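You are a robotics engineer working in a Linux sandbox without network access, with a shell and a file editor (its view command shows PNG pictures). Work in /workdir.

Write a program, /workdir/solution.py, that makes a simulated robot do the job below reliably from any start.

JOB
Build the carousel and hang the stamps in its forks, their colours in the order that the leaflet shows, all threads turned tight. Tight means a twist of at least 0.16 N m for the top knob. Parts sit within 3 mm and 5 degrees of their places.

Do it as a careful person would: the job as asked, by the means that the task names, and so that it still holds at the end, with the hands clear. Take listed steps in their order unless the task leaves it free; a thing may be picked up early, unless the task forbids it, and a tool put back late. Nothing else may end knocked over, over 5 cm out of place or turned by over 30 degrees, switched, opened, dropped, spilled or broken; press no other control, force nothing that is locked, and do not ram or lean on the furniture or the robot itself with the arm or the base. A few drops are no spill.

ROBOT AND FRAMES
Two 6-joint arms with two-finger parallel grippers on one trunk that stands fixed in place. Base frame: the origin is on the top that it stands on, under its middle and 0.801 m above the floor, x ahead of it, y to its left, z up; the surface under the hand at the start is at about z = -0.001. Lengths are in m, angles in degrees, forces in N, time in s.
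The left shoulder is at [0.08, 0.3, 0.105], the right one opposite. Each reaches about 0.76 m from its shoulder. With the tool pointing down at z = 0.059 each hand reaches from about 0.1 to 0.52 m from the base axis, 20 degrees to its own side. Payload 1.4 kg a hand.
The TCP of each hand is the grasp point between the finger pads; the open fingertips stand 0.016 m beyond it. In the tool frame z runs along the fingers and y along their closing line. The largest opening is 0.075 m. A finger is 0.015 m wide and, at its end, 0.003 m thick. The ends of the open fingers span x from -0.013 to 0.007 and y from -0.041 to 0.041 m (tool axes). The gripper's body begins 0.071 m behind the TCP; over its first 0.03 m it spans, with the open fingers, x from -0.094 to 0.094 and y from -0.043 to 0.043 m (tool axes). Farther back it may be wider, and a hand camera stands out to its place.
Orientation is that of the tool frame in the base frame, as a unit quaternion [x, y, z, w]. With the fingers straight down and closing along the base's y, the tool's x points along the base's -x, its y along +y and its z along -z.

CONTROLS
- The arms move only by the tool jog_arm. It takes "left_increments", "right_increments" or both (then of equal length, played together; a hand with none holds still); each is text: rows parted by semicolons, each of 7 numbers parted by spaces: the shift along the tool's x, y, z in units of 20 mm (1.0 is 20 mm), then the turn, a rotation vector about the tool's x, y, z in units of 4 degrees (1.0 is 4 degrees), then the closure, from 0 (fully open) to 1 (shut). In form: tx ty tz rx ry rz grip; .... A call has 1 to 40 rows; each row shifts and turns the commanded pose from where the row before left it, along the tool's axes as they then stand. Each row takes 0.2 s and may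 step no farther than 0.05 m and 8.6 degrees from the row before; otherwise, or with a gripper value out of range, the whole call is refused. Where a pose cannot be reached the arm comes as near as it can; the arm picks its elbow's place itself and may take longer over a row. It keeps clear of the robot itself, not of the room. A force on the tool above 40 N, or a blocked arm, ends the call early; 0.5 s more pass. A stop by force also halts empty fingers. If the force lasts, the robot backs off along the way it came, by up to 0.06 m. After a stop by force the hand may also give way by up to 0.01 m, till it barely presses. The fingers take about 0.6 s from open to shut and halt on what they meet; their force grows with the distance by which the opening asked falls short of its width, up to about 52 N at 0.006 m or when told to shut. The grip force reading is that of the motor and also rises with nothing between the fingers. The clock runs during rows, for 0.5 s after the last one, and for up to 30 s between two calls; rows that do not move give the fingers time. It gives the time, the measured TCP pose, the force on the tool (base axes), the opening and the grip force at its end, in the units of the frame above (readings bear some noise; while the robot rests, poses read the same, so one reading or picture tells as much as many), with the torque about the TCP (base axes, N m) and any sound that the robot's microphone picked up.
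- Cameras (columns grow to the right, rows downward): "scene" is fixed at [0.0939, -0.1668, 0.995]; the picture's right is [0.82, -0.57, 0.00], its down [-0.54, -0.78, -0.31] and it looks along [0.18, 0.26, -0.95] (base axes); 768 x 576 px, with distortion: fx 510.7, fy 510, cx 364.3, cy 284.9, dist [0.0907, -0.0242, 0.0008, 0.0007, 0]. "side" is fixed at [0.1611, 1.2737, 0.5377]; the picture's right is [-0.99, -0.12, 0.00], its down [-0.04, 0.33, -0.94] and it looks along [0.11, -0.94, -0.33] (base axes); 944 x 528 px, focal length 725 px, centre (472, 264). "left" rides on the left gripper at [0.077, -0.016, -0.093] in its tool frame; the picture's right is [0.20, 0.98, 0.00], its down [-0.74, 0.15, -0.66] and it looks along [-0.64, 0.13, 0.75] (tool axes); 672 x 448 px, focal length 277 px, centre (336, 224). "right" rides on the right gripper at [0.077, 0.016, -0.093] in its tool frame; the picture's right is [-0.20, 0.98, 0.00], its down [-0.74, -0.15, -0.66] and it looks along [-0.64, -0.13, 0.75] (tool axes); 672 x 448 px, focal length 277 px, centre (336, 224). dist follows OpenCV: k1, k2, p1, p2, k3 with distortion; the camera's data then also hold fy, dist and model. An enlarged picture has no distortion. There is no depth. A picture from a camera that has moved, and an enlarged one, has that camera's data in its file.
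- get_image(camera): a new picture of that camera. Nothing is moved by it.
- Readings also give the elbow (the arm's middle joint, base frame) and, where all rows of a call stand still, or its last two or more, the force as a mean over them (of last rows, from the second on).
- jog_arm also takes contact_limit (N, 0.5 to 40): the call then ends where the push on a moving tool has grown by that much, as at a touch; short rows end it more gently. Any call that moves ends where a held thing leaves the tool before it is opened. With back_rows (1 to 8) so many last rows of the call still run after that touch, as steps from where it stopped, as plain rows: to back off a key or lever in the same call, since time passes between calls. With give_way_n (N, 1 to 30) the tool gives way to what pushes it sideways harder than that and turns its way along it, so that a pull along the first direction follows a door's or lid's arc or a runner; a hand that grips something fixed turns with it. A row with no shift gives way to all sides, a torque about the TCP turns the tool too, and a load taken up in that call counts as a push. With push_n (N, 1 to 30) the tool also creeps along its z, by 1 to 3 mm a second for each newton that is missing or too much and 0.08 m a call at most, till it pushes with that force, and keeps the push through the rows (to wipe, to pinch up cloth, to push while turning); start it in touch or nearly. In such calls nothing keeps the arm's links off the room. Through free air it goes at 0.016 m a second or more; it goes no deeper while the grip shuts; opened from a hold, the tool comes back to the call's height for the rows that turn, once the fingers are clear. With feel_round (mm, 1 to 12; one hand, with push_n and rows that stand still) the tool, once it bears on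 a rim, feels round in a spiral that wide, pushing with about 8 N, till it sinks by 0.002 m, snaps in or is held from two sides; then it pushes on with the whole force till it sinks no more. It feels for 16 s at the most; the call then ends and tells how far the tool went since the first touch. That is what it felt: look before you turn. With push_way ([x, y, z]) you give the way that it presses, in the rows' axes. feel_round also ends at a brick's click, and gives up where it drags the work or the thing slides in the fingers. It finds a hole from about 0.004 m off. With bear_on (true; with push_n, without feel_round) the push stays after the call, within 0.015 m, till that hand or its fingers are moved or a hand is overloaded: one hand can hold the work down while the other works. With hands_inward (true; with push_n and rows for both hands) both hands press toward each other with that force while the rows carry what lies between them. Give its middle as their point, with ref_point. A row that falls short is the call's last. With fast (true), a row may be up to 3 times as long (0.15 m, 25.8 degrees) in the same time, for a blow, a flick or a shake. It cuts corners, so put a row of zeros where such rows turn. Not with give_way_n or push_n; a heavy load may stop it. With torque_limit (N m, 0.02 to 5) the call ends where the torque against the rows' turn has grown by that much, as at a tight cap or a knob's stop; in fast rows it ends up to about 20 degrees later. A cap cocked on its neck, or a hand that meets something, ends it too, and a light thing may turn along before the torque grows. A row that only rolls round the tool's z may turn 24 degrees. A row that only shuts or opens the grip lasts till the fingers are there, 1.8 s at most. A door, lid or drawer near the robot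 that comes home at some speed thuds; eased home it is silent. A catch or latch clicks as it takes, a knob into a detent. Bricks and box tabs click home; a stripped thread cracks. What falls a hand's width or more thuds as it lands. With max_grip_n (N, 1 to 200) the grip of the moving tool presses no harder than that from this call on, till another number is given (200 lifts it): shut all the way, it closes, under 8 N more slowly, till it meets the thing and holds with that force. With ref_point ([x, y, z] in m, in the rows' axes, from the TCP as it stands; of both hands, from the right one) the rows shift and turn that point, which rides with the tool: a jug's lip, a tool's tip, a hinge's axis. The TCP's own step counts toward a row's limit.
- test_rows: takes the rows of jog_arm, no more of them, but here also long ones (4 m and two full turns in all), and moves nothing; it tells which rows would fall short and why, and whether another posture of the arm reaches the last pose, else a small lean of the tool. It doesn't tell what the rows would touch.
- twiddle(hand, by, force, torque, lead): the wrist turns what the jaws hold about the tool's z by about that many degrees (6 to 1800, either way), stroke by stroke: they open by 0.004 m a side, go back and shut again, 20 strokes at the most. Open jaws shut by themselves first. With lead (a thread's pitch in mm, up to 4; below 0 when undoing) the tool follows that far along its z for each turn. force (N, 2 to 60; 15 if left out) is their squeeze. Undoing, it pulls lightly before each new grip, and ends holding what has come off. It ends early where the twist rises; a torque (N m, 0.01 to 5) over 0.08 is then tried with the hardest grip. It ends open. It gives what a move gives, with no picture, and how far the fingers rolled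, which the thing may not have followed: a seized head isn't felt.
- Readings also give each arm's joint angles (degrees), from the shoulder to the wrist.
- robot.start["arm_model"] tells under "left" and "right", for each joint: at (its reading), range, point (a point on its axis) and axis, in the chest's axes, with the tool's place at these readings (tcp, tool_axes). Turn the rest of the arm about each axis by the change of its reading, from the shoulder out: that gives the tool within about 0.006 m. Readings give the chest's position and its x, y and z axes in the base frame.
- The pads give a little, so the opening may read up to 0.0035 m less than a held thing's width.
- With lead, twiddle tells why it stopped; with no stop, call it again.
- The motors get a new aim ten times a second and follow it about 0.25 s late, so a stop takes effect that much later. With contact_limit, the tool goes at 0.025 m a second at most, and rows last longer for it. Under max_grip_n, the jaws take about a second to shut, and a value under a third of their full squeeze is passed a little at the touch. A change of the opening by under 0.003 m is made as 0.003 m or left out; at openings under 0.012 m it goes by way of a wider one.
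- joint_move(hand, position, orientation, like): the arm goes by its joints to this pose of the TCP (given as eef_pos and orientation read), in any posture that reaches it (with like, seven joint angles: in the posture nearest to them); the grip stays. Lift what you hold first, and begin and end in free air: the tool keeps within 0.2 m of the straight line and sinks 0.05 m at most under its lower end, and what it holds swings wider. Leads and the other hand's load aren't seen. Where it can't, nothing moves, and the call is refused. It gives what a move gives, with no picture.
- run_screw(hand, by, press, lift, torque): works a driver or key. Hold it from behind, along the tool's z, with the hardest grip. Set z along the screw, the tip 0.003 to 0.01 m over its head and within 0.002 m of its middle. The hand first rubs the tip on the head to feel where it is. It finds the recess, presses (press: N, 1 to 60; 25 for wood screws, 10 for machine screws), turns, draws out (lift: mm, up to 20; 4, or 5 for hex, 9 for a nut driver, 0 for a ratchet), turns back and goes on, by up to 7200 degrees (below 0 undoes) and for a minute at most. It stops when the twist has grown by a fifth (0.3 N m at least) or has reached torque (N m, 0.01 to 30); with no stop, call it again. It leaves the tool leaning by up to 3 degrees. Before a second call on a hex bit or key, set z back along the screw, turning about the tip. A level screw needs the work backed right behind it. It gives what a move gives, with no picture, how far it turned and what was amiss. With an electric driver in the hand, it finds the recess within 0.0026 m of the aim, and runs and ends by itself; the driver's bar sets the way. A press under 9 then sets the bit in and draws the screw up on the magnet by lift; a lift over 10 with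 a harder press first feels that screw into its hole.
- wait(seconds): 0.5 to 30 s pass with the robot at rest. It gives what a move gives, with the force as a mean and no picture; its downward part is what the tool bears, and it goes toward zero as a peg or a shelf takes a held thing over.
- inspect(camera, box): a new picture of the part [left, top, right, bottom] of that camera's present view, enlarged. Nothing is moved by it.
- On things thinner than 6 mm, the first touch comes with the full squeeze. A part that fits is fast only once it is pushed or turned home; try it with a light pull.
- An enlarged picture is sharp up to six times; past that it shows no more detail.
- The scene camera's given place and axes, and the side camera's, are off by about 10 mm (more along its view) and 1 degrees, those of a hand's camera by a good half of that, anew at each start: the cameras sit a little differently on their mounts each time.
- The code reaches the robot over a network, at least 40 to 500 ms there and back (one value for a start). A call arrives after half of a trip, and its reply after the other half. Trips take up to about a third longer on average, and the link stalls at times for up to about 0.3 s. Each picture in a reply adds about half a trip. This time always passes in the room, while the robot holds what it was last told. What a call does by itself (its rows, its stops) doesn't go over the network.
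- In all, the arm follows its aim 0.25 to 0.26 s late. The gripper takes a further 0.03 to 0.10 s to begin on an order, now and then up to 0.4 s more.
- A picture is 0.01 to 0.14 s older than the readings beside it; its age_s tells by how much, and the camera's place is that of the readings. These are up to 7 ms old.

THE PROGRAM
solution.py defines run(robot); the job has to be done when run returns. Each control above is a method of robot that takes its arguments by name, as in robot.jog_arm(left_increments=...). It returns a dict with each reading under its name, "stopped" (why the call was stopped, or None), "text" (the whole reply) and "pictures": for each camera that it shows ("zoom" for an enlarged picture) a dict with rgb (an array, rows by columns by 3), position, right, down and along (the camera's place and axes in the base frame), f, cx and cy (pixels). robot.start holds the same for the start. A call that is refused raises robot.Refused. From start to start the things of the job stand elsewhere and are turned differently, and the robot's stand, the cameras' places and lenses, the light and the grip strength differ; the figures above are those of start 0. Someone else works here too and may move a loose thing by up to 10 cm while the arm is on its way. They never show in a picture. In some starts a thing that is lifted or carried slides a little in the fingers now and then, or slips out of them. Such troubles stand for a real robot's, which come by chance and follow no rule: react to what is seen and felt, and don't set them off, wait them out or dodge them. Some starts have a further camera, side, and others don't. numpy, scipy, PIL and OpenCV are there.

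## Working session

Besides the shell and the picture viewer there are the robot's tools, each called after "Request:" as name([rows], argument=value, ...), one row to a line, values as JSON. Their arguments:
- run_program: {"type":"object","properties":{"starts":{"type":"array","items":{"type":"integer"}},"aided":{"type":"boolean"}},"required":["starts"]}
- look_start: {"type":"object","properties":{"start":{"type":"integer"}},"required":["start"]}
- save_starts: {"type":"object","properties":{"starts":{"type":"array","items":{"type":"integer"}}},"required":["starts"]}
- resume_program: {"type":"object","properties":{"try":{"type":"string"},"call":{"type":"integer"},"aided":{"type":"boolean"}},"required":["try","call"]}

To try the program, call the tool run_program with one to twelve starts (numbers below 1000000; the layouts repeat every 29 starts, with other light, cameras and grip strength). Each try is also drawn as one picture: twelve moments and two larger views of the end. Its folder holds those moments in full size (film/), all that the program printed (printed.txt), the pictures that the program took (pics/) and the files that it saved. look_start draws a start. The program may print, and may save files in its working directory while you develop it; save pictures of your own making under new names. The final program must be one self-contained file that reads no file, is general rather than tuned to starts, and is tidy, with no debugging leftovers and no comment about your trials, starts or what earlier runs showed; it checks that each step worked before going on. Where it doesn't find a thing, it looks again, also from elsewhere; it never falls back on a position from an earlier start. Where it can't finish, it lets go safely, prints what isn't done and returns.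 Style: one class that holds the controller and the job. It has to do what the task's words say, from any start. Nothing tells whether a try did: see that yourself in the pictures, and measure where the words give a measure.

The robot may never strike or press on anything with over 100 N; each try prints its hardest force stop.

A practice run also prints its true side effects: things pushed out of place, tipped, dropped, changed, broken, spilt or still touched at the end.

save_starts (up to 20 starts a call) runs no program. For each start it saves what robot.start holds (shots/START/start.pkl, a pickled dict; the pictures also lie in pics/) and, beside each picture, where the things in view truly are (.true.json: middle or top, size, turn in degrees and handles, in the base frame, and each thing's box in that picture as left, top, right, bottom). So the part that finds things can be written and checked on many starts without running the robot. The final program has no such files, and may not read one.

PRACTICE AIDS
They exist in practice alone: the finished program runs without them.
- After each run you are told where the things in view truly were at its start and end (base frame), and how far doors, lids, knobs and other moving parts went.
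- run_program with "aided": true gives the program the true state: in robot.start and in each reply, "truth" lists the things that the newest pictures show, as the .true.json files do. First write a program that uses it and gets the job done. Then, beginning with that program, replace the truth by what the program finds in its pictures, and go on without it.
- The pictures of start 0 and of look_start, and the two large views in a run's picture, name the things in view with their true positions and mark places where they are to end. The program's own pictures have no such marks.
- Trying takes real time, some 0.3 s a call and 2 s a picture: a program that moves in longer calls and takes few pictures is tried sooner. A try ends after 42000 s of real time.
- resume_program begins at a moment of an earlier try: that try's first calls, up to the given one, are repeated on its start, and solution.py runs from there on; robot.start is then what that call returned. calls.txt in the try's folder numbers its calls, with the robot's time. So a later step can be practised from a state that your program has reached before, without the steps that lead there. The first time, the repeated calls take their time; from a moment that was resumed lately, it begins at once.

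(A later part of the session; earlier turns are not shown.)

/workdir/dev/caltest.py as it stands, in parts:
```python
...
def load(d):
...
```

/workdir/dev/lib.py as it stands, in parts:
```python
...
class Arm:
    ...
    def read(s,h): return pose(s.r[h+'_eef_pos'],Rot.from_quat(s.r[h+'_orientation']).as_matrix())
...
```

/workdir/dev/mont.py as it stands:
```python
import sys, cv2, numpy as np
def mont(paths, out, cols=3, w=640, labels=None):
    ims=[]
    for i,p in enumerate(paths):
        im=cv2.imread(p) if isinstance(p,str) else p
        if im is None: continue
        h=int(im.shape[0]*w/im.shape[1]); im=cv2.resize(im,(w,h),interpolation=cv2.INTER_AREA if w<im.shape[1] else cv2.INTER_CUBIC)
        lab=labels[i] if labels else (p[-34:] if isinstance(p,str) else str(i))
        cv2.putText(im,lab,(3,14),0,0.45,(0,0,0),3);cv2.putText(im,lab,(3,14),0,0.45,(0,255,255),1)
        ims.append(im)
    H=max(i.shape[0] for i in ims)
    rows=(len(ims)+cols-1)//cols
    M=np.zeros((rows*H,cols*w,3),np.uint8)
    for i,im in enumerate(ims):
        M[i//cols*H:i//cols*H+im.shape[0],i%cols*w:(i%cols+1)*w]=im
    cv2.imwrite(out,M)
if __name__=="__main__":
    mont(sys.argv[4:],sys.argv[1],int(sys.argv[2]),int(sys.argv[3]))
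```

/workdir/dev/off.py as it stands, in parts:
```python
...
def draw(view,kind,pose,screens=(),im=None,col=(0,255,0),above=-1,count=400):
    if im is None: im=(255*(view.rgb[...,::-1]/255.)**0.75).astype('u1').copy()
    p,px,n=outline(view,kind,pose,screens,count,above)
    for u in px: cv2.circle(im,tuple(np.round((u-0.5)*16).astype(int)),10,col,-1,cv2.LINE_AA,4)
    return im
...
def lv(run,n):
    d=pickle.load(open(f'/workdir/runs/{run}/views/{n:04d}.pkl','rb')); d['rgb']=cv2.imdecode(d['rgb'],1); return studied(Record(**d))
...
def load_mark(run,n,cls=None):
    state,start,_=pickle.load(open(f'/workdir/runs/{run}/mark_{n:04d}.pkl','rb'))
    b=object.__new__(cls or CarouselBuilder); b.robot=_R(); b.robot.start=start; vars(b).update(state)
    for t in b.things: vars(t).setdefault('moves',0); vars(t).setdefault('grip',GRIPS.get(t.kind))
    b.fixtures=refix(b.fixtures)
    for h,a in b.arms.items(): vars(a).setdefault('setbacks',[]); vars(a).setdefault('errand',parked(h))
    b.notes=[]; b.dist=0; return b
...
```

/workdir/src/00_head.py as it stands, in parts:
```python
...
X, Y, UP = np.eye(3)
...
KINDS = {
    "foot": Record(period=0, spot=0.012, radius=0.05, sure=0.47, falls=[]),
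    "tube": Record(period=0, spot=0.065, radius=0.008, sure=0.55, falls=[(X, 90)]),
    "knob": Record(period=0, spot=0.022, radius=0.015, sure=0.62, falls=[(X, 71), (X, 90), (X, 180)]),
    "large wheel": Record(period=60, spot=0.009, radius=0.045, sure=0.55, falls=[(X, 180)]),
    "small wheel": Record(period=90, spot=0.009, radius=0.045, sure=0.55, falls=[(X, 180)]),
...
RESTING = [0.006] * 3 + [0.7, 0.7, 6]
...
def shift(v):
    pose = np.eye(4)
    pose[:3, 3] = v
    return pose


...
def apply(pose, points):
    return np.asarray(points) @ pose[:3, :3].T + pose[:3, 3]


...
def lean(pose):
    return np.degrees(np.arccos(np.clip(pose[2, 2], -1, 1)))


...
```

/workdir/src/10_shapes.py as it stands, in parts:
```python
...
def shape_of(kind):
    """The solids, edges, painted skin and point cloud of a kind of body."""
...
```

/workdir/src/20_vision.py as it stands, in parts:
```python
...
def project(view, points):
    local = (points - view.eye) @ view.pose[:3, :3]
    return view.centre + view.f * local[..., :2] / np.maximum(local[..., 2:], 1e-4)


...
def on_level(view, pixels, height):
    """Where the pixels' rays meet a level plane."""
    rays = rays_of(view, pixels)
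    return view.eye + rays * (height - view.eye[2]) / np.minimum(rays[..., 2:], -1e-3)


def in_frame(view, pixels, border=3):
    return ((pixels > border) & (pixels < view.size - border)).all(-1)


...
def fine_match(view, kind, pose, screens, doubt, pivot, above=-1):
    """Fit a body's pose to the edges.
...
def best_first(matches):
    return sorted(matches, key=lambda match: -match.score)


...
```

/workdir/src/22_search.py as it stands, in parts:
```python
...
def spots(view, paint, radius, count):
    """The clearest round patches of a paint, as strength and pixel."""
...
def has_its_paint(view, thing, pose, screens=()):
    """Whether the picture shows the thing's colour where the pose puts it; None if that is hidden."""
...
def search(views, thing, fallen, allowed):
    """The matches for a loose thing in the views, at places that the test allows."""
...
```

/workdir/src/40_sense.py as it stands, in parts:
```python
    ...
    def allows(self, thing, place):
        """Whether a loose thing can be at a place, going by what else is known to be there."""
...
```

View /workdir/runs/034_start68/film.png

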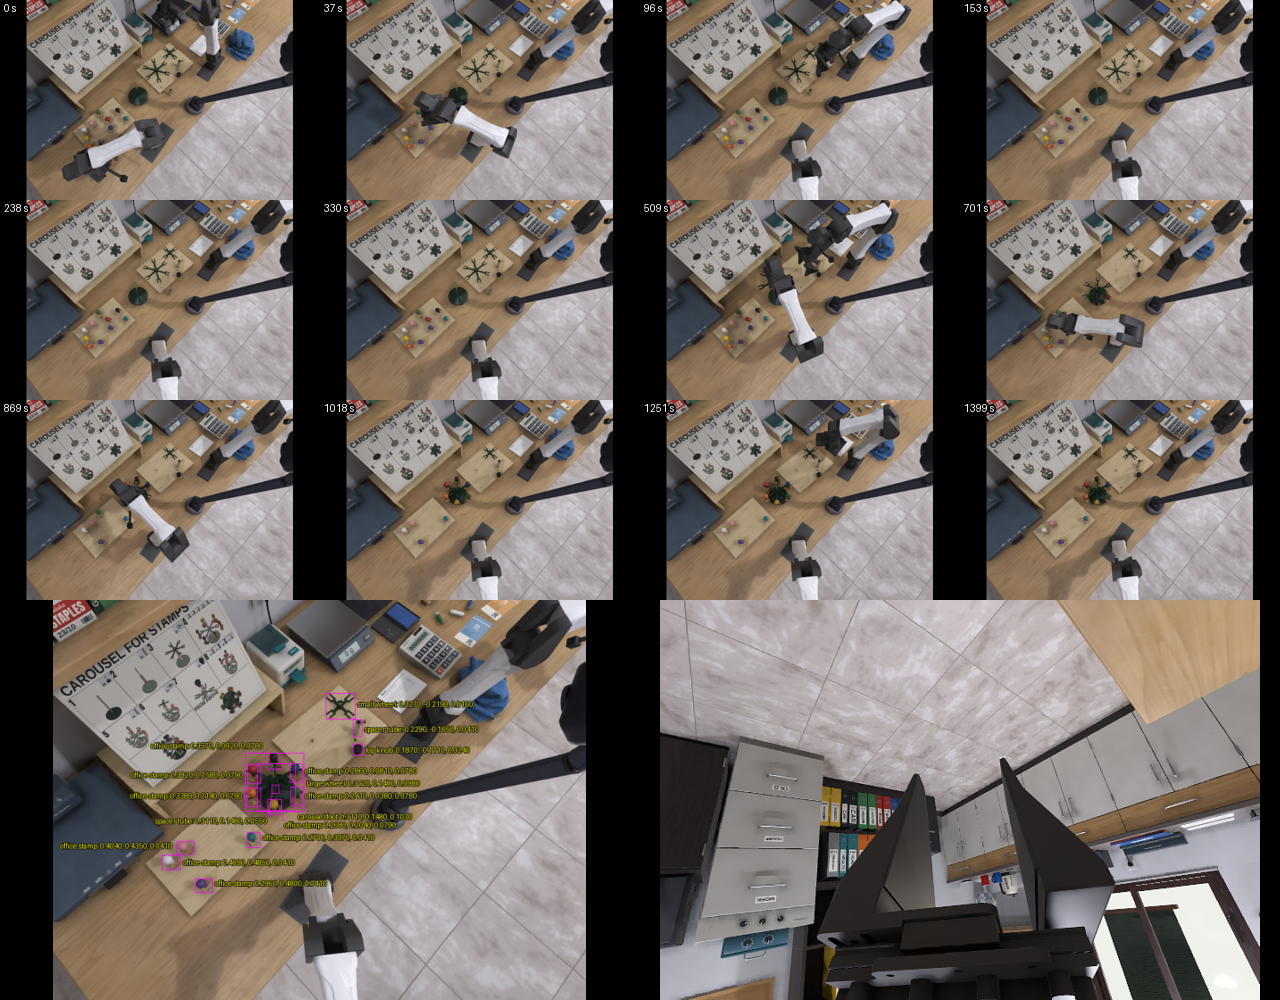

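```bash
cd /workdir; cat src/40_sense.py; cat src/10_shapes.py
```

```text
    # -------------------------------------------------------------------- looking

    def camera_pose(self, camera, told=None):
        """Where a camera truly is, now or when it is told to be at a pose."""
        if camera not in SIDE:
            return self.scene_error @ picture_pose(self.robot.start["pictures"][camera])
        arm = self.arms[camera]
        joints = self.joints(camera) if told is None else arm_joints(camera, told @ inv(arm.told_mount))
        return self.frames(camera, joints)[-1] @ arm.mount

    def snap(self, camera, point, radius):
        """A new picture, enlarged to show a ball of that radius round the point."""
        whole = view_of(self.robot.start["pictures"][camera], self.camera_pose(camera))
        distance = max((point - whole.eye) @ whole.pose[:3, 2], 0.05)
        share = whole.f * radius * norm(point - whole.eye) / distance ** 2 / whole.size[1]
        half = whole.size * np.clip(share, 1 / 12, 1 / 2)
        middle = np.clip(project(whole, point), half, whole.size - half)
        box = [round(edge) for edge in np.r_[middle - half, middle + half]]
        picture = self.robot.inspect(camera=camera, box=box)["pictures"]["zoom"]
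        view = view_of(picture, self.camera_pose(camera, picture_pose(picture)))
        view.camera, view.told = camera, picture_pose(picture)
        view.aim, view.radius, view.distance = point, radius, distance
        return view

    def look(self, camera, point, radius):
        return studied(self.snap(camera, point, radius))

    def tiles(self):
        """The scene camera's views of the whole work top."""
        whole = view_of(self.robot.start["pictures"]["scene"], self.camera_pose("scene"))
        points = np.array(list(product((0.11, 0.38), np.linspace(-0.46, 0.58, 5), [0.03])))
        return [self.look("scene", point, 0.22) for point in points
                if in_frame(whole, project(whole, point), -60)]

    def allows(self, thing, place):
        """Whether a loose thing can be at a place, going by what else is known to be there."""
        taken = [(apply(other.pose, KINDS[other.kind].spot * UP), 0.017) for other in self.known()
                 if other is not thing and other.holder is None]
        if thing.holder and not thing.doubtful:
            taken.append((self.foot.pose[:3, 3], 0.14))
        return (distance_to(self.fixtures, place) > 0
                and sum(norm((place - miss)[:2]) < 0.012 for miss in thing.misses) < 2
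                and all(norm((place - spot)[:2]) > room for spot, room in taken))

    def sightings(self, thing, views):
        """Matches for a loose thing in closer views of the best leads: standing, lying, then aslant."""
        allowed, shape, poor = partial(self.allows, thing), shape_of(thing.kind), []
        for fallen in (False, True):
            checked = []
            for lead in best_first(search(views, thing, fallen, allowed)):
                place = apply(lead.pose, shape.middle)
                if lead.score < 0.3 or len(checked) == 3:
                    break
                if any(norm(place - other) < 0.02 for other in checked):
                    continue
                checked.append(place)
                close = [self.look(lead.view.camera, place, shape.size + 0.045)]
                standing = search(close, thing, False, allowed)
                for match in standing:
                    match.score += 0.05
                matches = best_first(standing + search(close, thing, True, allowed))
                yield from matches
                poor += matches[:3]
        for match in best_first(propped(thing.kind, match) for match in best_first(poor)[:6]):
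            if has_its_paint(match.view, thing, match.pose):
                yield match

    def find(self, thing, views):
        """Look for a loose thing in the views. Tell whether it was found."""
        for match in self.sightings(thing, views):
            if match.score > KINDS[thing.kind].sure:
                thing.holder, thing.doubtful = None, False
                thing.pose = grounded(match.view, thing.kind, match.pose)
                return True
        return False

    # ------------------------------------------------------------------ measuring

    def screens(self, view, thing):
        """The bodies that may hide a part of a thing in a view."""
        def cone(kind, pose):
            way = apply(pose, shape_of(kind).middle) - view.eye
            return unit(way), np.arcsin(min(shape_of(kind).size / norm(way), 1))

        bodies = [(other.kind, self.pose_of(other)) for other in self.known() if other is not thing]
        for hand in SIDE:
            bodies += gripper_bodies(self.tool(hand), self.width(hand))
        axis, spread = cone(thing.kind, self.pose_of(thing))
        return [body for body in bodies
                if cone(*body)[0] @ axis > np.cos(cone(*body)[1] + spread)]

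    def match(self, view, thing):
        """The best match of a thing in a view, near where it is believed to be.

        Where that is poor, a held thing may have swung in the fingers, and a wheel rocked on the rod.
        """
        def best_of(spins, swings, depths):
            poses = [shift(depth * unit(centre - view.eye)) @ turn(swing, norm(swing), centre)
                     @ turn(UP, spin, centre) @ pose for spin, swing, depth in product(spins, swings, depths)]
            return best_match(view, kind, poses, screens, doubt, pivot)

        pose, screens, held = self.pose_of(thing), self.screens(view, thing), isinstance(thing.holder, str)
        kind = thing.kind
        if thing is self.foot and self.stack_height() > 2 * TUBE:
            kind, screens = "column", [body for body in screens if body[0] != "tube"]
        pivot = UP * np.clip(apply(inv(pose), view.aim)[2], 0, 2 * shape_of(thing.kind).middle[2])
        centre, hinge = apply(pose, pivot), self.frame_of(thing.holder)[:3, 1]
        doubt = [0.004] * 3 + ([4, 4, 5] if held or is_aslant(pose) or thing.doubtful else [1, 1, 5])
        period = min(KINDS[thing.kind].period or 96 * is_lying(pose), 96)
        spins = sorted(range(-period // 2, period // 2 + 1, 3 if thing.kind in FORKS else 8), key=abs)
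        if held:
            stages = [([0], np.outer((0, -6, 6, -13, 13), hinge), DEPTHS),
                      (spins, np.outer(sorted(range(-40, 41, 8), key=abs), hinge), [0])]
        elif thing.kind in FORKS:
            rocks = [0 * UP] + [ROCKING * heading(angle) for angle in range(0, 360, 60)]
            stages = [(spins, [0 * UP], DEPTHS), (spins[:7], rocks + offset(pose, upright(pose))[3:], [0])]
        else:
            stages = [(spins[:3], [0 * UP], DEPTHS)]
        best = Record(score=-1)
        for stage in stages:
            if best.score < CLEARLY_SEEN:
                best = best_first([best, best_of(*stage)])[0]
        best.thing, best.centre = thing, centre
        best.step = offset(pose @ shift(pivot), best.pose @ shift(pivot))
        return best

    def measure(self, cameras, thing, parts, point, radius):
        """Set a thing's pose and the carousel's right by new pictures. Return what was seen.

        The first camera counts as true, the others only for how the things lie to each other.
        The carousel is judged by the given parts; it moves as one, but for the turn of its wheels.
        """
        views = [self.look(camera, point, radius) for camera in cameras]
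        matches = [(k, self.match(view, one)) for k, view in enumerate(views)
                   for one in filter(None, [thing] + parts)]
        matches = [(k, match) for k, match in matches if match.score > SEEN]
        doubt = np.r_[[0.004, 0.004, 0.002, 0.3, 0.3, 0.001], [0.004] * 3 + [5] * 3,
                      [1e-6] * 3 + [1e-4] * 3, ([0.003] * 3 + [0.4] * 3) * (len(views) - 1)]
        weight = np.diag(doubt ** -2.0)
        wish = -weight[2] * self.foot.pose[2, 3] / 2
        for k, match in matches:
            chosen = np.zeros(len(doubt) // 6)
            chosen[[int(match.thing is thing), 2 + k]] = 1
            slopes = np.kron(chosen, leverage(match.centre - point))
            trust = blurred(match.weight, MATCH_DOUBT if match.thing in (thing, self.foot) else PLAY_ON_ROD)
            weight, wish = weight + slopes.T @ trust @ slopes, wish + slopes.T @ trust @ match.step
        steps, seen = np.linalg.solve(weight, wish).reshape(-1, 6), []
        pose = thing and nudge(shift(point), steps[1]) @ shift(-point) @ self.pose_of(thing)
        self.foot.pose = shift(steps[0, :3]) @ self.foot.pose
        for _, match in matches:
            if match.thing not in seen:
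                seen.append(match.thing)
                if match.thing in parts and match.thing.kind in FORKS:
                    match.thing.pose = nudge(match.thing.pose, np.r_[0, 0, 0, match.step[3:]])
        if thing:
            self.put(thing, thing.holder, pose)
        return seen

    # ---------------------------------------------------------------- calibration

    def see_fingertips(self, hand):
        """Where the hand's camera has the point between the open fingertips, and how surely."""
        tool = self.tool(hand)
        view = self.look(hand, apply(tool, FINGERTIPS), 0.042)
        guesses = [rough_match(view, "open jaws", shift(depth * view.pose[:3, 2]) @ tool, (), 0.018,
                               -0.014)[1] for depth in np.linspace(-0.015, 0.015, 7)]
        match = max((fine_match(view, "open jaws", guess, (), [0.005] * 3 + [0.5] * 3, FINGERTIPS, -0.014)
                     for guess in guesses), key=lambda match: match.score)
        return match.score, apply(inv(view.pose) @ match.pose, FINGERTIPS)

    def viewpoints(self, hand, count):
        """Postures, as unlike each other as can be, from which a hand's camera sees the work."""
        rng, obstacles, choices = np.random.default_rng(0), self.obstacles(hand), []
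        for _ in range(900):
            way, reach, height, tilt, roll, aside = rng.uniform((-75, 0.17, 0.14, -5, -55, -0.25),
                                                                (65, 0.45, 0.3, 55, 55, 0.25))
            place = arm_base(hand) * (1, 1, 0) + reach * heading(way * SIDE[hand]) + height * UP
            facing = bearing(self.foot.pose[:3, 3] + (0.15, aside, 0) - place)
            joints = self.joints_for(hand, tool_pose(place, facing, tilt, roll))
            if (place[0] < self.foot.pose[0, 3] + 0.01 and joint_margin(joints) > 6
                    and self.frames(hand, joints)[:, 2, 3].max() < 0.48
                    and self.clearance(hand, joints, obstacles) > MARGIN):
                choices.append(joints)
        chosen = choices[:1]
        while len(chosen) < min(count, len(choices)):
            chosen.append(choices[cdist(choices, chosen).min(1).argmax()])
        tour = [self.joints(hand)]
        while chosen:
            tour.append(chosen.pop(np.argmin([travel(tour[-1], joints) for joints in chosen])))
        return tour[1:]

    def calibrate(self):
        """Find the errors of the arms and cameras, and make the work top the level z = 0."""
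        self.scene_error = np.eye(4)
        for berth in PARKING:
            self.park(berth)
            views = self.tiles()
            if self.find(self.foot, views):
                break
        else:
            raise RuntimeError("the foot is nowhere to be seen")
        views += [self.snap("scene", self.foot.pose[:3, 3] + (0.2, aside, 0.24), 0.14)
                  for aside in (-0.12, 0.1)]
        tips = {}
        for hand, arm in self.arms.items():
            seen, arm.opening = [], FULL_OPENING
            for number, joints in enumerate(self.viewpoints(hand, 14)):
                postures = self.route(hand, joints)
                if postures and self.play(hand, postures):
                    view = self.snap(hand, apply(self.camera_pose(hand), 0.3 * UP), 1)
                    view.mount = arm.told_mount
                    view.joints = arm_joints(hand, view.told @ inv(view.mount))
                    views.append(view)
                if number % 3 == 0:
                    seen.append(self.see_fingertips(hand))
            clearest = sorted(seen, key=lambda pair: -pair[0])[:3]
            tips[hand] = arm.told_mount, np.median([point for _, point in clearest], 0)
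            self.park()
        errors, points = adjust(views, tips)
        self.scene_error = views[0].pose @ inv(views[0].told)
        foot = self.scene_error @ self.foot.pose
        level = levelling(foot, [view for view in views if in_frame(view, project(view, foot[:3, 3]))])
        self.scene_error, self.fixtures = level @ self.scene_error, robot_fixtures(level)
        for hand, arm in self.arms.items():
            mount, arm.offsets, base = errors[hand].reshape(3, 6)
            arm.mount, arm.stand = nudge(arm.told_mount, mount), level @ stand_of(hand, base)
        self.foot.pose = shift((level @ foot)[:3, 3])
        return apply(level, points)

    def read_leaflet(self, points):
        """The colours for each wheel, from the leaflet's view from above."""
        sheet = sheet_frame(points)
        if sheet is None:
            raise RuntimeError("the leaflet is nowhere to be seen")
        for camera in ("scene", "right", "left"):
            if camera in SIDE:
                outward = SIDE[camera] * bearing(sheet[:3, 3] - arm_base(camera))
                self.go(camera, posture(camera, outward, 0.2, 0.3, 65), FULL_OPENING)
            for drawing in dark_drawings(self.snap(camera, sheet[:3, 3], 0.22), sheet):
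                plan = read_plan(self.snap(camera, drawing[:3, 3], 0.075), drawing)
                if plan:
                    self.fixtures += desk_fixtures(drawing)
                    return plan
        raise RuntimeError("the leaflet cannot be read")


# --------------------------------------------------------------------- shapes

def lathe(*profile, sides=32):
    """The corners of a round solid, from pairs of radius and height."""
    ring = np.array([heading(angle) for angle in np.arange(sides) * 360 / sides])
    return np.vstack([radius * ring + height * UP for radius, height in profile])


def prism(corners, low, high):
    return np.array([(x, y, z) for x, y in corners for z in (low, high)], float)


def block(xs, ys, zs):
    return np.array(list(product(xs, ys, zs)), float)


def wheel_solids(name):
    yield lathe((12, 0), (12, 18)), True
    yield lathe((4.3, 17), (4.3, 18.15)), False
    r = FORK_RADIUS[name] / MM
    fork = [block((9, r - 11), (-5, 5), (0.3, 2.6)), block((r - 12, r - 5.7), (-11, 11), (0.3, 2.6))]
    tine = prism([(r - 7, 5.5), (r + 12, 5.5), (r + 16, 9.5), (r + 16, 11), (r - 7, 11)], 0.3, 2.6)
    lip = block((r + 12, r + 16), (8, 11), (2, 4.6))
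    fork += [part * (1, side, 1) for part in (tine, lip) for side in (1, -1)]
    for index, corners in product(range(FORKS[name]), fork):
        yield apply(turn(UP, index * 360 / FORKS[name]), corners), True


def solids_of(kind):
    """The convex solids of a kind of body, and whether each has its colour.

    The kinds 1 and -1 are the two fingers. The sheen is all that shows of a lying tube, whose
    flanks mirror the work top. The column is the foot with both tubes on it, and the sweep is
    the room that the finished carousel takes.
    """
    if kind in FORKS:
        return list(wheel_solids(kind))
    if kind == "foot":
        return [(lathe((60, 0), (60, 6), (20, 15), sides=64), True),
                (lathe((20, 14.5), (12, 22)), True),
                (lathe((4, 20), (4, 194.3)), False),
                (lathe((3.75, 194), (3.75, 205.6), (2.5, 207)), False)]
    if kind == "column":
        return solids_of("foot") + [(lathe((9, 22), (9, 176)), False)]
    if kind == "sweep":
        return [(lathe((90, 40), (90, 112), (55, 200), (15, 228)), False)]
    if kind in ("tube", "sheen"):
        radius = 9 if kind == "tube" else 6.4
        return [(lathe((radius, 0), (radius, 68)), True), (lathe((4.3, -0.15), (4.3, 68.15)), False)]
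    if kind == "knob":
        return [(lathe((9, 0), (9, 15)), True),
                (lathe((9.3, 14.3), (14.8, 17), (14.8, 28), (9, 33)), True)]
    if kind in (1, -1):
        return finger_solids(kind, 0)
    if kind == "open jaws":
        return finger_solids(1, 37.5) + finger_solids(-1, 37.5)
    if kind == "palm":
        return [(block((-92, 5), (-43, 43), (-92, -61)), False),
                (lathe((29, -200), (29, -90), sides=12) - 44 * X, False)]
    half = {"large stamp": 19.9, "small stamp": 13.9}[kind]
    return [(block((1 - half, half - 1), (-9, 9), (0, 4)), False),
            (block((-half, half), (-9.9, 9.9), (3, 17)), False),
            (lathe((6.5, 17.15), (4.5, 21.7), sides=20), True),
            (lathe((4.5, 20), (4.5, 49), sides=20), True),
            (lathe((11.2, 48.4), (11.9, 52.7), (11.9, 62), (8.5, 66.8), (4.5, 68), sides=24), True)]


def finger_solids(side, gap):
    """One finger in the tool's frame, its pad so far from the middle."""
    tip = [(-4, 0, 13.7), (6.9, 0, 13.7), (-4, 2.2, 13.7), (6.9, 2.2, 13.7)]
    knuckle = [(-32.6, 0.7, -14.3), (6.7, 0.7, -14.3), (-32.6, 7, -14.3), (6.7, 7.5, -14.3)]
    middle = [(-46, 1, -26), (6.6, 1, -26), (-46, 11, -26), (6.6, 12, -26)]
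    root = [(-93, 1.5, -42), (-93, 12, -42), (-93, 1.5, -62), (-93, 24, -62),
            (6.4, 1.8, -62), (6.4, 24, -54), (6.4, 24, -62)]
    return [((corners + gap * Y) * (1, side, 1), False)
            for corners in (tip + knuckle, knuckle + middle, middle + root)]


def hull_edges(hull):
    """Short pieces of a solid's edges: middle, run and the normals of the two faces."""
    pieces = []
    for face, corner in product(range(len(hull.simplices)), range(3)):
        other = hull.neighbors[face, corner]
        normals = hull.equations[[face, other], :3]
        if other > face and normals[0] @ normals[1] < 0.99999:
            start, end = hull.points[np.delete(hull.simplices[face], corner)]
            count = int(np.ceil(norm(end - start) / (1.5 * MM)))
            run = (end - start) / count
            pieces += [(start + run * (k + 0.5), run, *normals) for k in range(count)]
    return np.array(pieces)


def hull_skin(hull):
    """Points spread over a solid's faces, with their normals."""
    faces = hull.points[hull.simplices]
    areas = norm(np.cross(faces[:, 1] - faces[:, 0], faces[:, 2] - faces[:, 0]), axis=1) / 2
    chosen = spread_over(areas, int(areas.sum() / (2 * MM) ** 2) + 1)
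    mix = np.random.default_rng(0).dirichlet((1, 1, 1), len(chosen))
    return np.stack([(faces[chosen] * mix[:, :, None]).sum(1), hull.equations[chosen, :3]], 1)


def spread_over(weights, count):
    """So many indices, each as often as its weight asks."""
    total = np.cumsum(weights)
    return np.searchsorted(total, (np.arange(count) + 0.5) * total[-1] / count)


def thinned(points, spacing):
    return points[np.unique(np.round(points / spacing), axis=0, return_index=True)[1]]


@lru_cache(maxsize=None)
def shape_of(kind):
    """The solids, edges, painted skin and point cloud of a kind of body."""
    drawn = solids_of(kind)
    hulls = [ConvexHull(corners * MM) for corners, _ in drawn]
    solids = [Record(planes=np.unique(hull.equations.round(6), axis=0), middle=hull.points.mean(0),
                     size=norm(hull.points - hull.points.mean(0), axis=1).max()) for hull in hulls]

    def exposed(samples, own):
        for solid in solids:
            if solid is not own:
                depth = (samples[:, 0] @ solid.planes[:, :3].T + solid.planes[:, 3]).max(1)
                samples = samples[depth > 0.1 * MM]
        return samples

    edges = np.vstack([exposed(hull_edges(hull), own) for hull, own in zip(hulls, solids)])
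    skins = [exposed(hull_skin(hull), own) for hull, own in zip(hulls, solids)]
    skin = np.vstack(skins)
    painted = np.repeat([coloured for _, coloured in drawn], [len(part) for part in skins])
    cloud = thinned(np.vstack([edges[:, 0], skin[:, 0]]), 3 * MM)
    middle = (cloud.min(0) + cloud.max(0)) / 2
    return Record(solids=solids, edges=edges, skin=skin[painted], cloud=cloud, middle=middle,
                  size=norm(cloud - middle, axis=1).max(),
                  sharp=(edges[:, 2] * edges[:, 3]).sum(1) < 0.5)


def span(kind, grasp):
    """How far apart the fingers have to be to pass a thing that lies so in the tool's frame."""
    x, y, z = apply(grasp, shape_of(kind).cloud).T
    return 2 * np.abs(y[(z < 0.014) & (x < 0.009) & (x > z - 0.02)]).max()


def grips_for(kind, pose):
    """The grips for a thing that stands or lies so: the usual one, then those for cramped places."""
    usual = GRIPS[kind]
    if not is_lying(pose):
        return [Record(height=usual.height, width=usual.width, point=point, tilts=tilts, spread=spread)
                for point, tilts, spread in ((usual.point, (*usual.tilts, *STEEP), SPREAD),
                                             (0.0095 * UP, (*usual.tilts, 21, 56, *STEEP), NARROW))]
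    cloud, across = shape_of(kind).cloud, unit(np.cross(pose[:3, 2], UP)) @ pose[:3, :3]
    return [Record(height=height, width=np.ptp(cloud[np.abs(cloud[:, 2] - height) < 0.003] @ across),
                   point=SHALLOW, tilts=LYING_TILTS, spread=spread)
            for height in [usual.height] + OTHER_HEIGHTS.get(kind, []) for spread in (SPREAD, NARROW)]


def grasps_for(kind, pose, grip):
    """The ways to take a grip: cost, opening, the tool's pose and the thing's pose in the tool."""
    poses, ways = [pose] + [pose @ turn(X, 180, TUBE / 2 * UP)] * (kind == "tube"), []
    for pose in poses if is_lying(pose) else [min(poses, key=lean)]:
        facings, slant = [(0, facing) for facing in range(0, 360, 10)], np.eye(4)
        if is_lying(pose):
            facings = [(abs(angle) / 5, bearing(pose[:3, 2]) + end + angle)
                       for end in (0, 180) for angle in LYING_TURNS]
        elif kind in FORKS:
            spoke, period = bearing(-pose[:3, 0]), KINDS[kind].period
            facings = [(max(24 - abs(wrap(facing - spoke, period)), 0) / 5, facing) for _, facing in facings]
            slant = turn(np.cross(UP, pose[:3, 2]), wrap(lean(pose), 180))
        for (cost, facing), (rank, tilt) in product(facings, enumerate(grip.tilts)):
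            tool = shift(apply(pose, grip.height * UP)) @ slant @ tool_pose(0, facing, tilt) @ inv(shift(grip.point))
            excess = max(span(kind, inv(tool) @ pose) - grip.width, 0) * is_lying(pose)
            opening = grip.width + grip.spread + 0.8 * excess
            if excess < 1.5 * grip.spread and opening < FULL_OPENING:
                ways.append((cost + 0.7 * rank + excess / 0.003, opening, tool, inv(tool) @ pose))
    return ways


def gripper_bodies(tool, opening):
    """The palm and the fingers, as pairs of kind and pose."""
    return [("palm", tool)] + [(side, tool @ shift(side * opening / 2 * Y)) for side in (1, -1)]


def hidden(points, eye, kind, pose, margin):
    """Which of the points a body, grown by the margin, hides from the eye."""
    points, eye = apply(inv(pose), points), apply(inv(pose), eye)
    rays, covered = unit(points - eye), np.zeros(len(points), bool)
    for solid in shape_of(kind).solids:
        way = solid.middle - eye
        near = ~covered & (way @ way - (rays @ way) ** 2 < (solid.size + abs(margin)) ** 2)
        if near.any():
            here = points[near] @ solid.planes[:, :3].T + solid.planes[:, 3] - margin
            there = solid.planes[:, :3] @ eye + solid.planes[:, 3] - margin
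            crossing = here / (here - there + 1e-15)
            covered[near] = (np.where(here > there, crossing, 0).max(1)
                             < np.where(here < there, crossing, 1).min(1))
    return covered
```

```bash
cd /workdir; ls runs/034_start68/views | sed -n 1,80p | tr '\n' ' '; cat runs/034_start68/marks.txt | head -30 | tr '\n' ' '; grep -a "find tube" runs/034_start68/log.txt
```

```text
0007.pkl 0008.pkl 0009.pkl 0010.pkl 0011.pkl 0012.pkl 0013.pkl 0014.pkl 0015.pkl 0016.pkl 0017.pkl 0018.pkl 0019.pkl 0022.pkl 0023.pkl 0026.pkl 0029.pkl 0032.pkl 0033.pkl 0036.pkl 0039.pkl 0042.pkl 0043.pkl 0046.pkl 0049.pkl 0052.pkl 0053.pkl 0056.pkl 0059.pkl 0062.pkl 0063.pkl 0066.pkl 0072.pkl 0073.pkl 0076.pkl 0079.pkl 0082.pkl 0083.pkl 0086.pkl 0089.pkl 0092.pkl 0093.pkl 0096.pkl 0099.pkl 0102.pkl 0103.pkl 0106.pkl 0109.pkl 0112.pkl 0113.pkl 0116.pkl 0120.pkl 0121.pkl 0122.pkl 0123.pkl 0124.pkl 0125.pkl 0126.pkl 0127.pkl 0128.pkl 0129.pkl 0130.pkl 0131.pkl 0132.pkl 0133.pkl 0134.pkl 0135.pkl 0136.pkl 0137.pkl 0138.pkl 0139.pkl 0140.pkl 0141.pkl 0142.pkl 0143.pkl 0144.pkl 0145.pkl 0146.pkl 0147.pkl 0148.pkl 165 0165 245 0245 327 0327 413 0413 490 0490 522 0522 570 0570 584 0584 638 0638 652 0652 688 0688 702 0702 718 0718 728 0728 743 0743 755 0755 770 0770 780 0780 798 0798 819 0819 829 0829 851 0851 879 0879 890 0890 906 0906 949 0949 993 0993 1032 1032 1068 1068 1114 1114 [145 t139 c24] find tube True (array([158.35,  24.66,  34.16]), 0)
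[148 t139 c27] find tube True (array([ 105.75, -589.27,   14.75]), 90)
[242 t214 c35] find tube True (array([158.36,  24.65,  34.16]), 0)
[243 t214 c37] find tube True (array([ 105.74, -589.01,   14.91]), 90)
[321 t253 c44] find tube True (array([158.3 ,  24.74,  34.23]), 0)
[325 t253 c48] find tube True (array([ 275.86, -595.39,   19.99]), 104)
[408 t307 c57] find tube True (array([158.3 ,  24.82,  34.54]), 0)
[411 t307 c61] find tube True (array([ 274.79, -591.24,   24.3 ]), 115)
[485 t348 c69] find tube True (array([158.3 ,  24.74,  34.3 ]), 0)
[488 t348 c73] find tube True (array([ 275.81, -596.83,   20.03]), 107)
[686 t595 c97] find tube True (array([ 275.6 , -596.15,   20.82]), 108)
[947 t941 c143] find tube True (array([ 108.67, -534.51,   21.16]), 67)
[991 t983 c153] find tube True (array([ 105.33, -582.23,   16.09]), 78)
[1030 t1011 c162] find tube True (array([ 105.33, -582.31,   16.02]), 78)
[1066 t1039 c172] find tube True (array([ 186.82, -396.76,   13.8 ]), 82)
[1112 t1091 c182] find tube True (array([ 223.66, -417.68,   17.36]), 75)
[1146 t1122 c193] find tube True (array([ 274.95, -598.07,   19.7 ]), 73)
[1189 t1171 c203] find tube True (array([ 225.29, -419.33,   11.64]), 92)
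[1232 t1208 c213] find tube True (array([ 180.93, -362.27,   17.26]), 86)
[1279 t1258 c223] find tube False False
[1299 t1282 c226] find tube True (array([ 228.61, -382.68,   12.97]), 90)
[1344 t1326 c236] find tube True (array([ 272.38, -598.85,   19.44]), 108)
[1383 t1363 c246] find tube True (array([ 106.57, -535.05,   17.  ]), 76)
```

```bash
cd /workdir; cat > /tmp/a.py <<'E'
exec(open('dev/off.py').read())
run='034_start68'; b=load_mark(run,165)
views=[lv(run,n) for n in range(122,134)]
for n,v in zip(range(122,134),views): print(n,v.aim,v.radius,v.size,round(v.f))
P=np.array([0.223,-0.164,0.04]); ims=[]
for n,v in zip(range(122,134),views):
    if v.radius>0.2 and in_frame(v,project(v,P)):
        print(n,project(v,P)); im=v.rgb[...,::-1].copy(); cv2.imwrite('/tmp/v%d.png'%n,im)
        ims.append(cv2.resize(cv2.getRectSubPix(im,(100,100),tuple(map(float,project(v,P)))),(400,400),interpolation=cv2.INTER_CUBIC))
for n in (146,147,148): ims.append(cv2.resize(lv(run,n).rgb[...,::-1],(533,400))[:,66:466])
cv2.imwrite('/tmp/o.png',np.vstack([np.hstack((ims+[ims[0]*0]*8)[k:k+4]) for k in (0,4)]))
E
python3 /tmp/a.py
```

```text
122 [0.3  0.15 0.1 ] 0.125 [768 576] 2274
123 [0.3  0.15 0.1 ] 0.125 [768 576] 2274
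124 [ 0.11 -0.46  0.03] 0.22 [768 576] 1438
125 [ 0.11 -0.2   0.03] 0.22 [768 576] 1431
126 [0.11 0.06 0.03] 0.22 [768 576] 1372
127 [0.11 0.32 0.03] 0.22 [768 576] 1264
128 [0.11 0.58 0.03] 0.22 [768 576] 1084
129 [ 0.38 -0.46  0.03] 0.22 [768 576] 1513
130 [ 0.38 -0.2   0.03] 0.22 [768 576] 1490
131 [0.38 0.06 0.03] 0.22 [768 576] 1438
132 [0.38 0.32 0.03] 0.22 [768 576] 1318
133 [0.38 0.58 0.03] 0.22 [768 576] 1146
124 [ 92.43 451.71]
125 [248.36 236.04]
129 [352.73 528.68]
130 [529.41 410.44]
131 [714.37 180.55]
```

View /tmp/o.png

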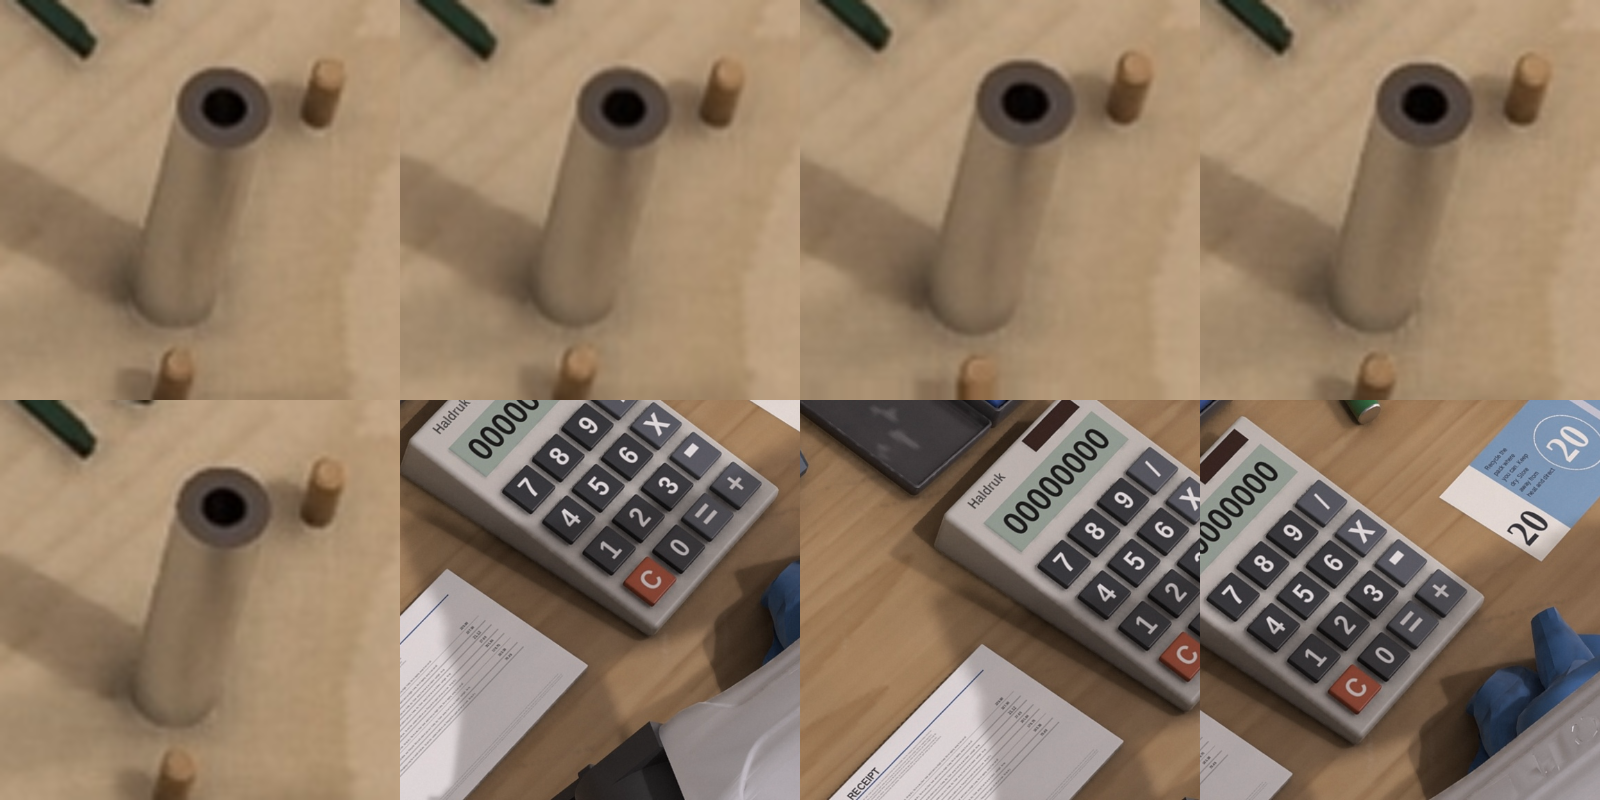

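```bash
cd /workdir; for d in runs/*; do [ -f $d/views/0125.pkl ] && echo -n "$(basename $d):$(ls $d/views | wc -l):$(head -1 $d/marks.txt 2>/dev/null| cut -d' ' -f1) "; done; echo; ls shots | tr '\n' ' '; ls dev; sed -n 1,75p src/30_motion.py
```

```text
018_start11:474:128 018_start6:657:113 021_start34:287:150 021_start38:191:149 021_start39:162:149 022_start35:281:151 022_start36:319:150 022_start37:279:151 022_start40:324:152 022_start62:270:151 029_start29:267:150 029_start30:488:148 029_start32:313:149 029_start42:295:146 029_start43:334:151 034_start58:477:150 034_start59:397:151 034_start63:348:152 034_start67:640:149 034_start68:608:165 
0 1 10 11 12 13 14 3 4 5 6 7 8 9 F
FT
L
R
S
align.py
build.sh
caltest.py
dims.py
e1.py
e10.py
e11.py
e12.py
e13.py
e14.py
e2.py
e3.py
e4.py
e5.py
e6.py
e7.py
e8.py
e9.py
ed.py
fake.py
fh.pkl
fiterr.py
harness.py
jl.py
lag.py
lib.py
m1.png
m2.png
m_s.png
m_w.png
mont.py
off.py
rect.py
regress.py
res.sh
rodre.py
sfm.py
src_017
src_018
src_021
src_028
summ.py
tsurvey.py


class CarouselBuilder:
    """The controller and the job. A step that goes wrong raises RuntimeError and is tried anew."""

    def __init__(self, robot):
        self.robot, self.reply = robot, robot.start
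        self.arms = {}
        for hand in SIDE:
            mount = inv(self.told_pose(hand)) @ picture_pose(robot.start["pictures"][hand])
            self.arms[hand] = Record(aim=self.joints(hand), opening=FULL_OPENING,
                                     offsets=np.zeros(6), stand=np.eye(4), told_mount=mount,
                                     mount=mount, way_out=[], errand=parked(hand), setbacks=[])
        self.scene_error = np.eye(4)
        self.fixtures, self.floor, self.caution = robot_fixtures(np.eye(4)), 0.09, 0.045
        self.things, self.unseen, self.unchecked, self.order, self.tight = [], [], [], {}, False
        self.foot = self.new_thing("foot", "bottle green")

    def new_thing(self, kind, paint):
        name = f"{paint} stamp" if "stamp" in kind else kind
        thing = Record(number=len(self.things), name=name, kind=kind, paint=paint, pose=None,
                       grip=GRIPS.get(kind), holder=None, fork=None, doubtful=False, rounds=0, moves=0, misses=[])
        self.things.append(thing)
        return thing

    # ------------------------------------------------------------- the arms' state

    def told_pose(self, hand):
        pose = shift(self.reply[hand + "_eef_pos"])
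        pose[:3, :3] = Rotation.from_quat(self.reply[hand + "_orientation"]).as_matrix()
        return pose

    def joints(self, hand):
        return arm_joints(hand, self.told_pose(hand))

    def frames(self, hand, joints):
        return self.arms[hand].stand @ arm_frames(hand, joints + self.arms[hand].offsets)[0]

    def tool(self, hand):
        return self.frames(hand, self.joints(hand))[-1]

    def joints_for(self, hand, tool):
        return arm_joints(hand, inv(self.arms[hand].stand) @ tool) - self.arms[hand].offsets

    def width(self, hand):
        return self.reply[hand + "_width"]

    def load(self, hand):
        return next((thing for thing in self.things if thing.holder == hand), None)

    # ----------------------------------------------------------- the things' state

    def frame_of(self, holder):
        """The pose of what holds a thing: a hand, another thing or, with None, the work top."""
        if holder is None:
            return np.eye(4)
        return self.tool(holder) if isinstance(holder, str) else self.pose_of(holder)

    def pose_of(self, thing):
        return self.frame_of(thing.holder) @ thing.pose

    def height_of(self, thing):
        return (self.pose_of(thing) - self.foot.pose)[2, 3]

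    def put(self, thing, holder, pose):
        """Note where a thing is and what holds it."""
        thing.holder, thing.pose = holder, inv(self.frame_of(holder)) @ pose

    def known(self):
        return [thing for thing in self.things if thing.pose is not None]

    def part(self, kind):
        return next(thing for thing in self.things if thing.kind == kind)

    def held_by(self, holder):
```

```bash
cd /workdir; cat > dev/bench.py <<'E'
exec(open('dev/off.py').read())
cv2.setNumThreads(1)
def surveys():
    for d in sorted(glob.glob('runs/*/views/0125.pkl')):
        run=d.split('/')[1]
        if not os.path.exists(f'runs/{run}/marks.txt') or not os.path.exists(f'runs/{run}/views/0010.pkl'): continue
        yield run
def first(run):
    n=int(open(f'runs/{run}/marks.txt').readline().split()[0]); b=load_mark(run,n); vs={}
    for t in b.things: vars(t).setdefault('misses',[])
    for k in range(60,n):
        f=f'runs/{run}/views/{k:04d}.pkl'
        if os.path.exists(f):
            d=pickle.load(open(f,'rb'))
            if d['camera']=='scene' and d['radius']==0.22 and d['aim'][2]==0.03: vs.setdefault(tuple(d['aim']),k)
    if run=='034_start68':
        t=[t for t in b.things if t.kind=='tube'][1]; t.pose=shift((0.2225,-0.1645,0.008))
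    return b,[lv(run,k) for k in vs.values()]
E
cat > /tmp/b.py <<'E'
exec(open('dev/bench.py').read())
for run in list(surveys())[int(sys.argv[1])::2]:
    b,views=first(run); true={t.number:t.pose for t in b.things}; out=[]
    for t in b.things[1:]: t.pose=None
    for t in b.things:
        K=KINDS[t.kind]; P=apply(true[t.number],K.spot*UP); al=partial(b.allows,t)
        rk=[]
        for paint,radius in [(t.paint,K.radius)]+[('bore',0.004)]*(t.kind=='tube'):
            seen=sorted([(s,on_level(v,p,K.spot)) for v in views for s,p in spots(v,paint,radius,15) if al(on_level(v,p,K.spot))],key=lambda x:-x[0])
            rk.append(next((i for i,(s,p) in enumerate(seen) if norm((p-P)[:2])<0.008+K.radius/2),-1))
        ms=best_first(search(views,t,False,al)); d=lambda m:min(norm((apply(m.pose,K.spot*UP)-apply(true[o.number],K.spot*UP))[:2]) for o in b.things if o.name==t.name)<0.012
        g=max([m.score for m in ms if d(m) and norm((apply(m.pose,K.spot*UP)-P)[:2])<0.012],default=0); w=max([m.score for m in ms if not d(m)],default=0)
        if 'stamp' not in t.kind or g<w+0.15 or g<0.55: out.append('%s%s %.2f/%.2f'%(t.name[:3],rk,g,w))
        t.pose=true[t.number]
    print(run[4:],' | '.join(out),flush=True)
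E
time (python3 /tmp/b.py 0 > /tmp/b0 2>&1 & python3 /tmp/b.py 1 > /tmp/b1 2>&1; wait); cat /tmp/b0 /tmp/b1
```

```text
start11 foo[0] 0.81/0.00 | yel[0] 0.47/0.00 | lar[5] 0.23/0.00 | sma[4] 0.74/0.00 | tub[-1, 0] 0.78/0.26 | tub[30, 0] 0.70/0.26 | kno[4] 0.87/0.42
start34 foo[0] 0.70/0.00 | yel[0] 0.53/0.00 | pin[0] 0.51/0.21 | lar[1] 0.82/0.00 | sma[2] 0.77/0.00 | tub[3, 7] 0.81/0.33 | tub[23, 0] 0.82/0.33 | kno[8] 0.50/0.35
start39 foo[0] 0.77/0.00 | lar[3] 0.86/0.00 | sma[2] 0.79/0.00 | tub[0, 7] 0.83/0.42 | tub[42, 0] 0.79/0.42 | kno[0] 0.90/0.34
start36 foo[0] 0.83/0.00 | tea[-1] 0.00/0.00 | lar[2] 0.82/0.00 | sma[4] 0.76/0.00 | tub[18, 7] 0.77/0.36 | tub[6, 0] 0.76/0.36 | kno[0] 0.86/0.34
start40 foo[0] 0.87/0.00 | lar[2] 0.86/0.00 | sma[2] 0.79/0.00 | tub[23, 3] 0.77/0.40 | tub[81, 0] 0.75/0.40 | kno[0] 0.92/0.38
start29 foo[0] 0.78/0.00 | pin[0] 0.55/0.00 | lar[2] 0.77/0.00 | sma[2] 0.72/0.00 | tub[26, -1] 0.79/0.31 | tub[21, 3] 0.63/0.31 | kno[0] 0.89/0.42
start32 foo[1] 0.81/0.16 | pin[0] 0.54/0.00 | lar[3] 0.82/0.00 | sma[3] 0.78/0.00 | tub[12, 2] 0.73/0.37 | tub[14, 0] 0.78/0.37 | kno[0] 0.91/0.34
start43 foo[0] 0.73/0.00 | lar[1] 0.83/0.00 | sma[3] 0.78/0.00 | tub[64, 0] 0.75/0.34 | tub[8, 0] 0.70/0.34 | kno[0] 0.90/0.33
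start59 foo[0] 0.79/0.17 | lar[1] 0.84/0.00 | sma[0] 0.79/0.00 | tub[12, 6] 0.84/0.37 | tub[27, 0] 0.78/0.37 | kno[0] 0.84/0.35
start67 foo[0] 0.74/0.16 | pin[0] 0.54/0.00 | lar[2] 0.84/0.00 | sma[2] 0.79/0.00 | tub[49, 32] 0.81/0.25 | tub[12, 3] 0.77/0.28 | kno[0] 0.88/0.39
start6 foo[0] 0.75/0.00 | tea[0] 0.00/0.32 | pin[0] 0.45/0.27 | lar[3] 0.78/0.00 | sma[3] 0.70/0.00 | tub[10, -1] 0.70/0.42 | tub[11, 38] 0.59/0.42 | kno[0] 0.87/0.39
start38 foo[0] 0.80/0.00 | lar[1] 0.78/0.00 | sma[3] 0.71/0.17 | tub[36, 52] 0.72/0.36 | tub[52, -1] 0.66/0.36 | kno[0] 0.93/0.40
start35 foo[0] 0.79/0.00 | tea[0] 0.00/0.30 | lar[3] 0.80/0.00 | sma[4] 0.73/0.00 | tub[-1, -1] 0.00/0.44 | tub[51, 0] 0.64/0.44 | kno[0] 0.84/0.41
start37 foo[0] 0.88/0.00 | blu[0] 0.52/0.00 | pin[0] 0.53/0.00 | lar[4] 0.82/0.00 | sma[4] 0.71/0.00 | tub[37, 3] 0.65/0.32 | tub[-1, -1] 0.00/0.32 | kno[1] 0.85/0.40
start62 foo[0] 0.76/0.00 | lar[1] 0.77/0.00 | sma[3] 0.68/0.00 | tub[95, 0] 0.80/0.26 | tub[-1, 36] 0.77/0.26 | kno[0] 0.88/0.36
start30 foo[0] 0.76/0.00 | pin[0] 0.51/0.22 | lar[0] 0.80/0.00 | sma[0] 0.73/0.00 | tub[57, 3] 0.79/0.30 | tub[22, 3] 0.61/0.30 | kno[0] 0.85/0.35
start42 foo[0] 0.72/0.00 | lar[1] 0.84/0.00 | sma[1] 0.80/0.00 | tub[9, 0] 0.74/0.37 | tub[18, 3] 0.71/0.37 | kno[0] 0.82/0.45
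start58 foo[0] 0.75/0.00 | ora[0] 0.55/0.17 | lar[1] 0.82/0.00 | sma[2] 0.77/0.00 | tub[12, 0] 0.74/0.35 | tub[14, 3] 0.69/0.35 | kno[0] 0.84/0.32
start63 foo[0] 0.81/0.00 | pin[0] 0.49/0.25 | lar[3] 0.85/0.00 | sma[3] 0.79/0.00 | tub[77, 0] 0.78/0.52 | tub[7, 2] 0.69/0.52 | kno[0] 0.52/0.43
start68 foo[0] 0.72/0.19 | pin[0] 0.55/0.18 | lar[4] 0.00/0.00 | sma[1] 0.66/0.00 | tub[20, 91] 0.63/0.28 | tub[-1, -1] 0.00/0.28 | kno[0] 0.86/0.30
real	0m37.419s
user	1m12.494s
sys	0m0.487s
```

```bash
cd /workdir; cat > /tmp/c.py <<'E'
exec(open('dev/bench.py').read())
ims=[]
for run,name in [('022_start36','teal stamp'),('018_start6','teal stamp'),('022_start35','teal stamp'),('034_start63','knob'),('018_start6','pink stamp'),('018_start11','yellow stamp'),('034_start63','pink stamp'),('022_start37','blue stamp')]:
    b,views=first(run); t=next(t for t in b.things if t.name==name); P=apply(t.pose,shape_of(t.kind).middle)
    v=min(views,key=lambda v:norm(v.aim-P)); print(run,name,P*1000,lean(t.pose),has_its_paint(v,t,t.pose),b.allows(t,P),fine_match(v,t.kind,t.pose,(),RESTING,shape_of(t.kind).middle).score)
    ims.append(cv2.resize(cv2.getRectSubPix(draw(v,t.kind,t.pose,count=40),(130,130),tuple(map(float,project(v,P)))),(350,350),interpolation=cv2.INTER_CUBIC))
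cv2.imwrite('/tmp/o.png',np.vstack([np.hstack(ims[k:k+4]) for k in (0,4)]))
E
python3 /tmp/c.py
```

```text
022_start36 teal stamp [408.67 293.22  11.21] 88.09815468422413 True True 0.6732547751226324
018_start6 teal stamp [361.34 183.22   1.69] 87.88540457648693 True True 0.716869406380259
022_start35 teal stamp [361.99 185.31  11.12] 87.87044398736829 True True 0.7058007700212309
034_start63 knob [  53.8  -155.6    13.71] 71.21839680641914 True True 0.7857963892424065
018_start6 pink stamp [213.81 356.15  35.62] 0.3383451566460041 True True 0.4265153344728136
018_start11 yellow stamp [225.31 479.95  36.74] 0.4258761045328887 True True 0.47696963272442733
034_start63 pink stamp [230.96 446.94  37.13] 0.10453291411622369 True True 0.48742529140436774
022_start37 blue stamp [270.86 214.    36.95] 0.4498784237763106 True True 0.4855743455681197
```

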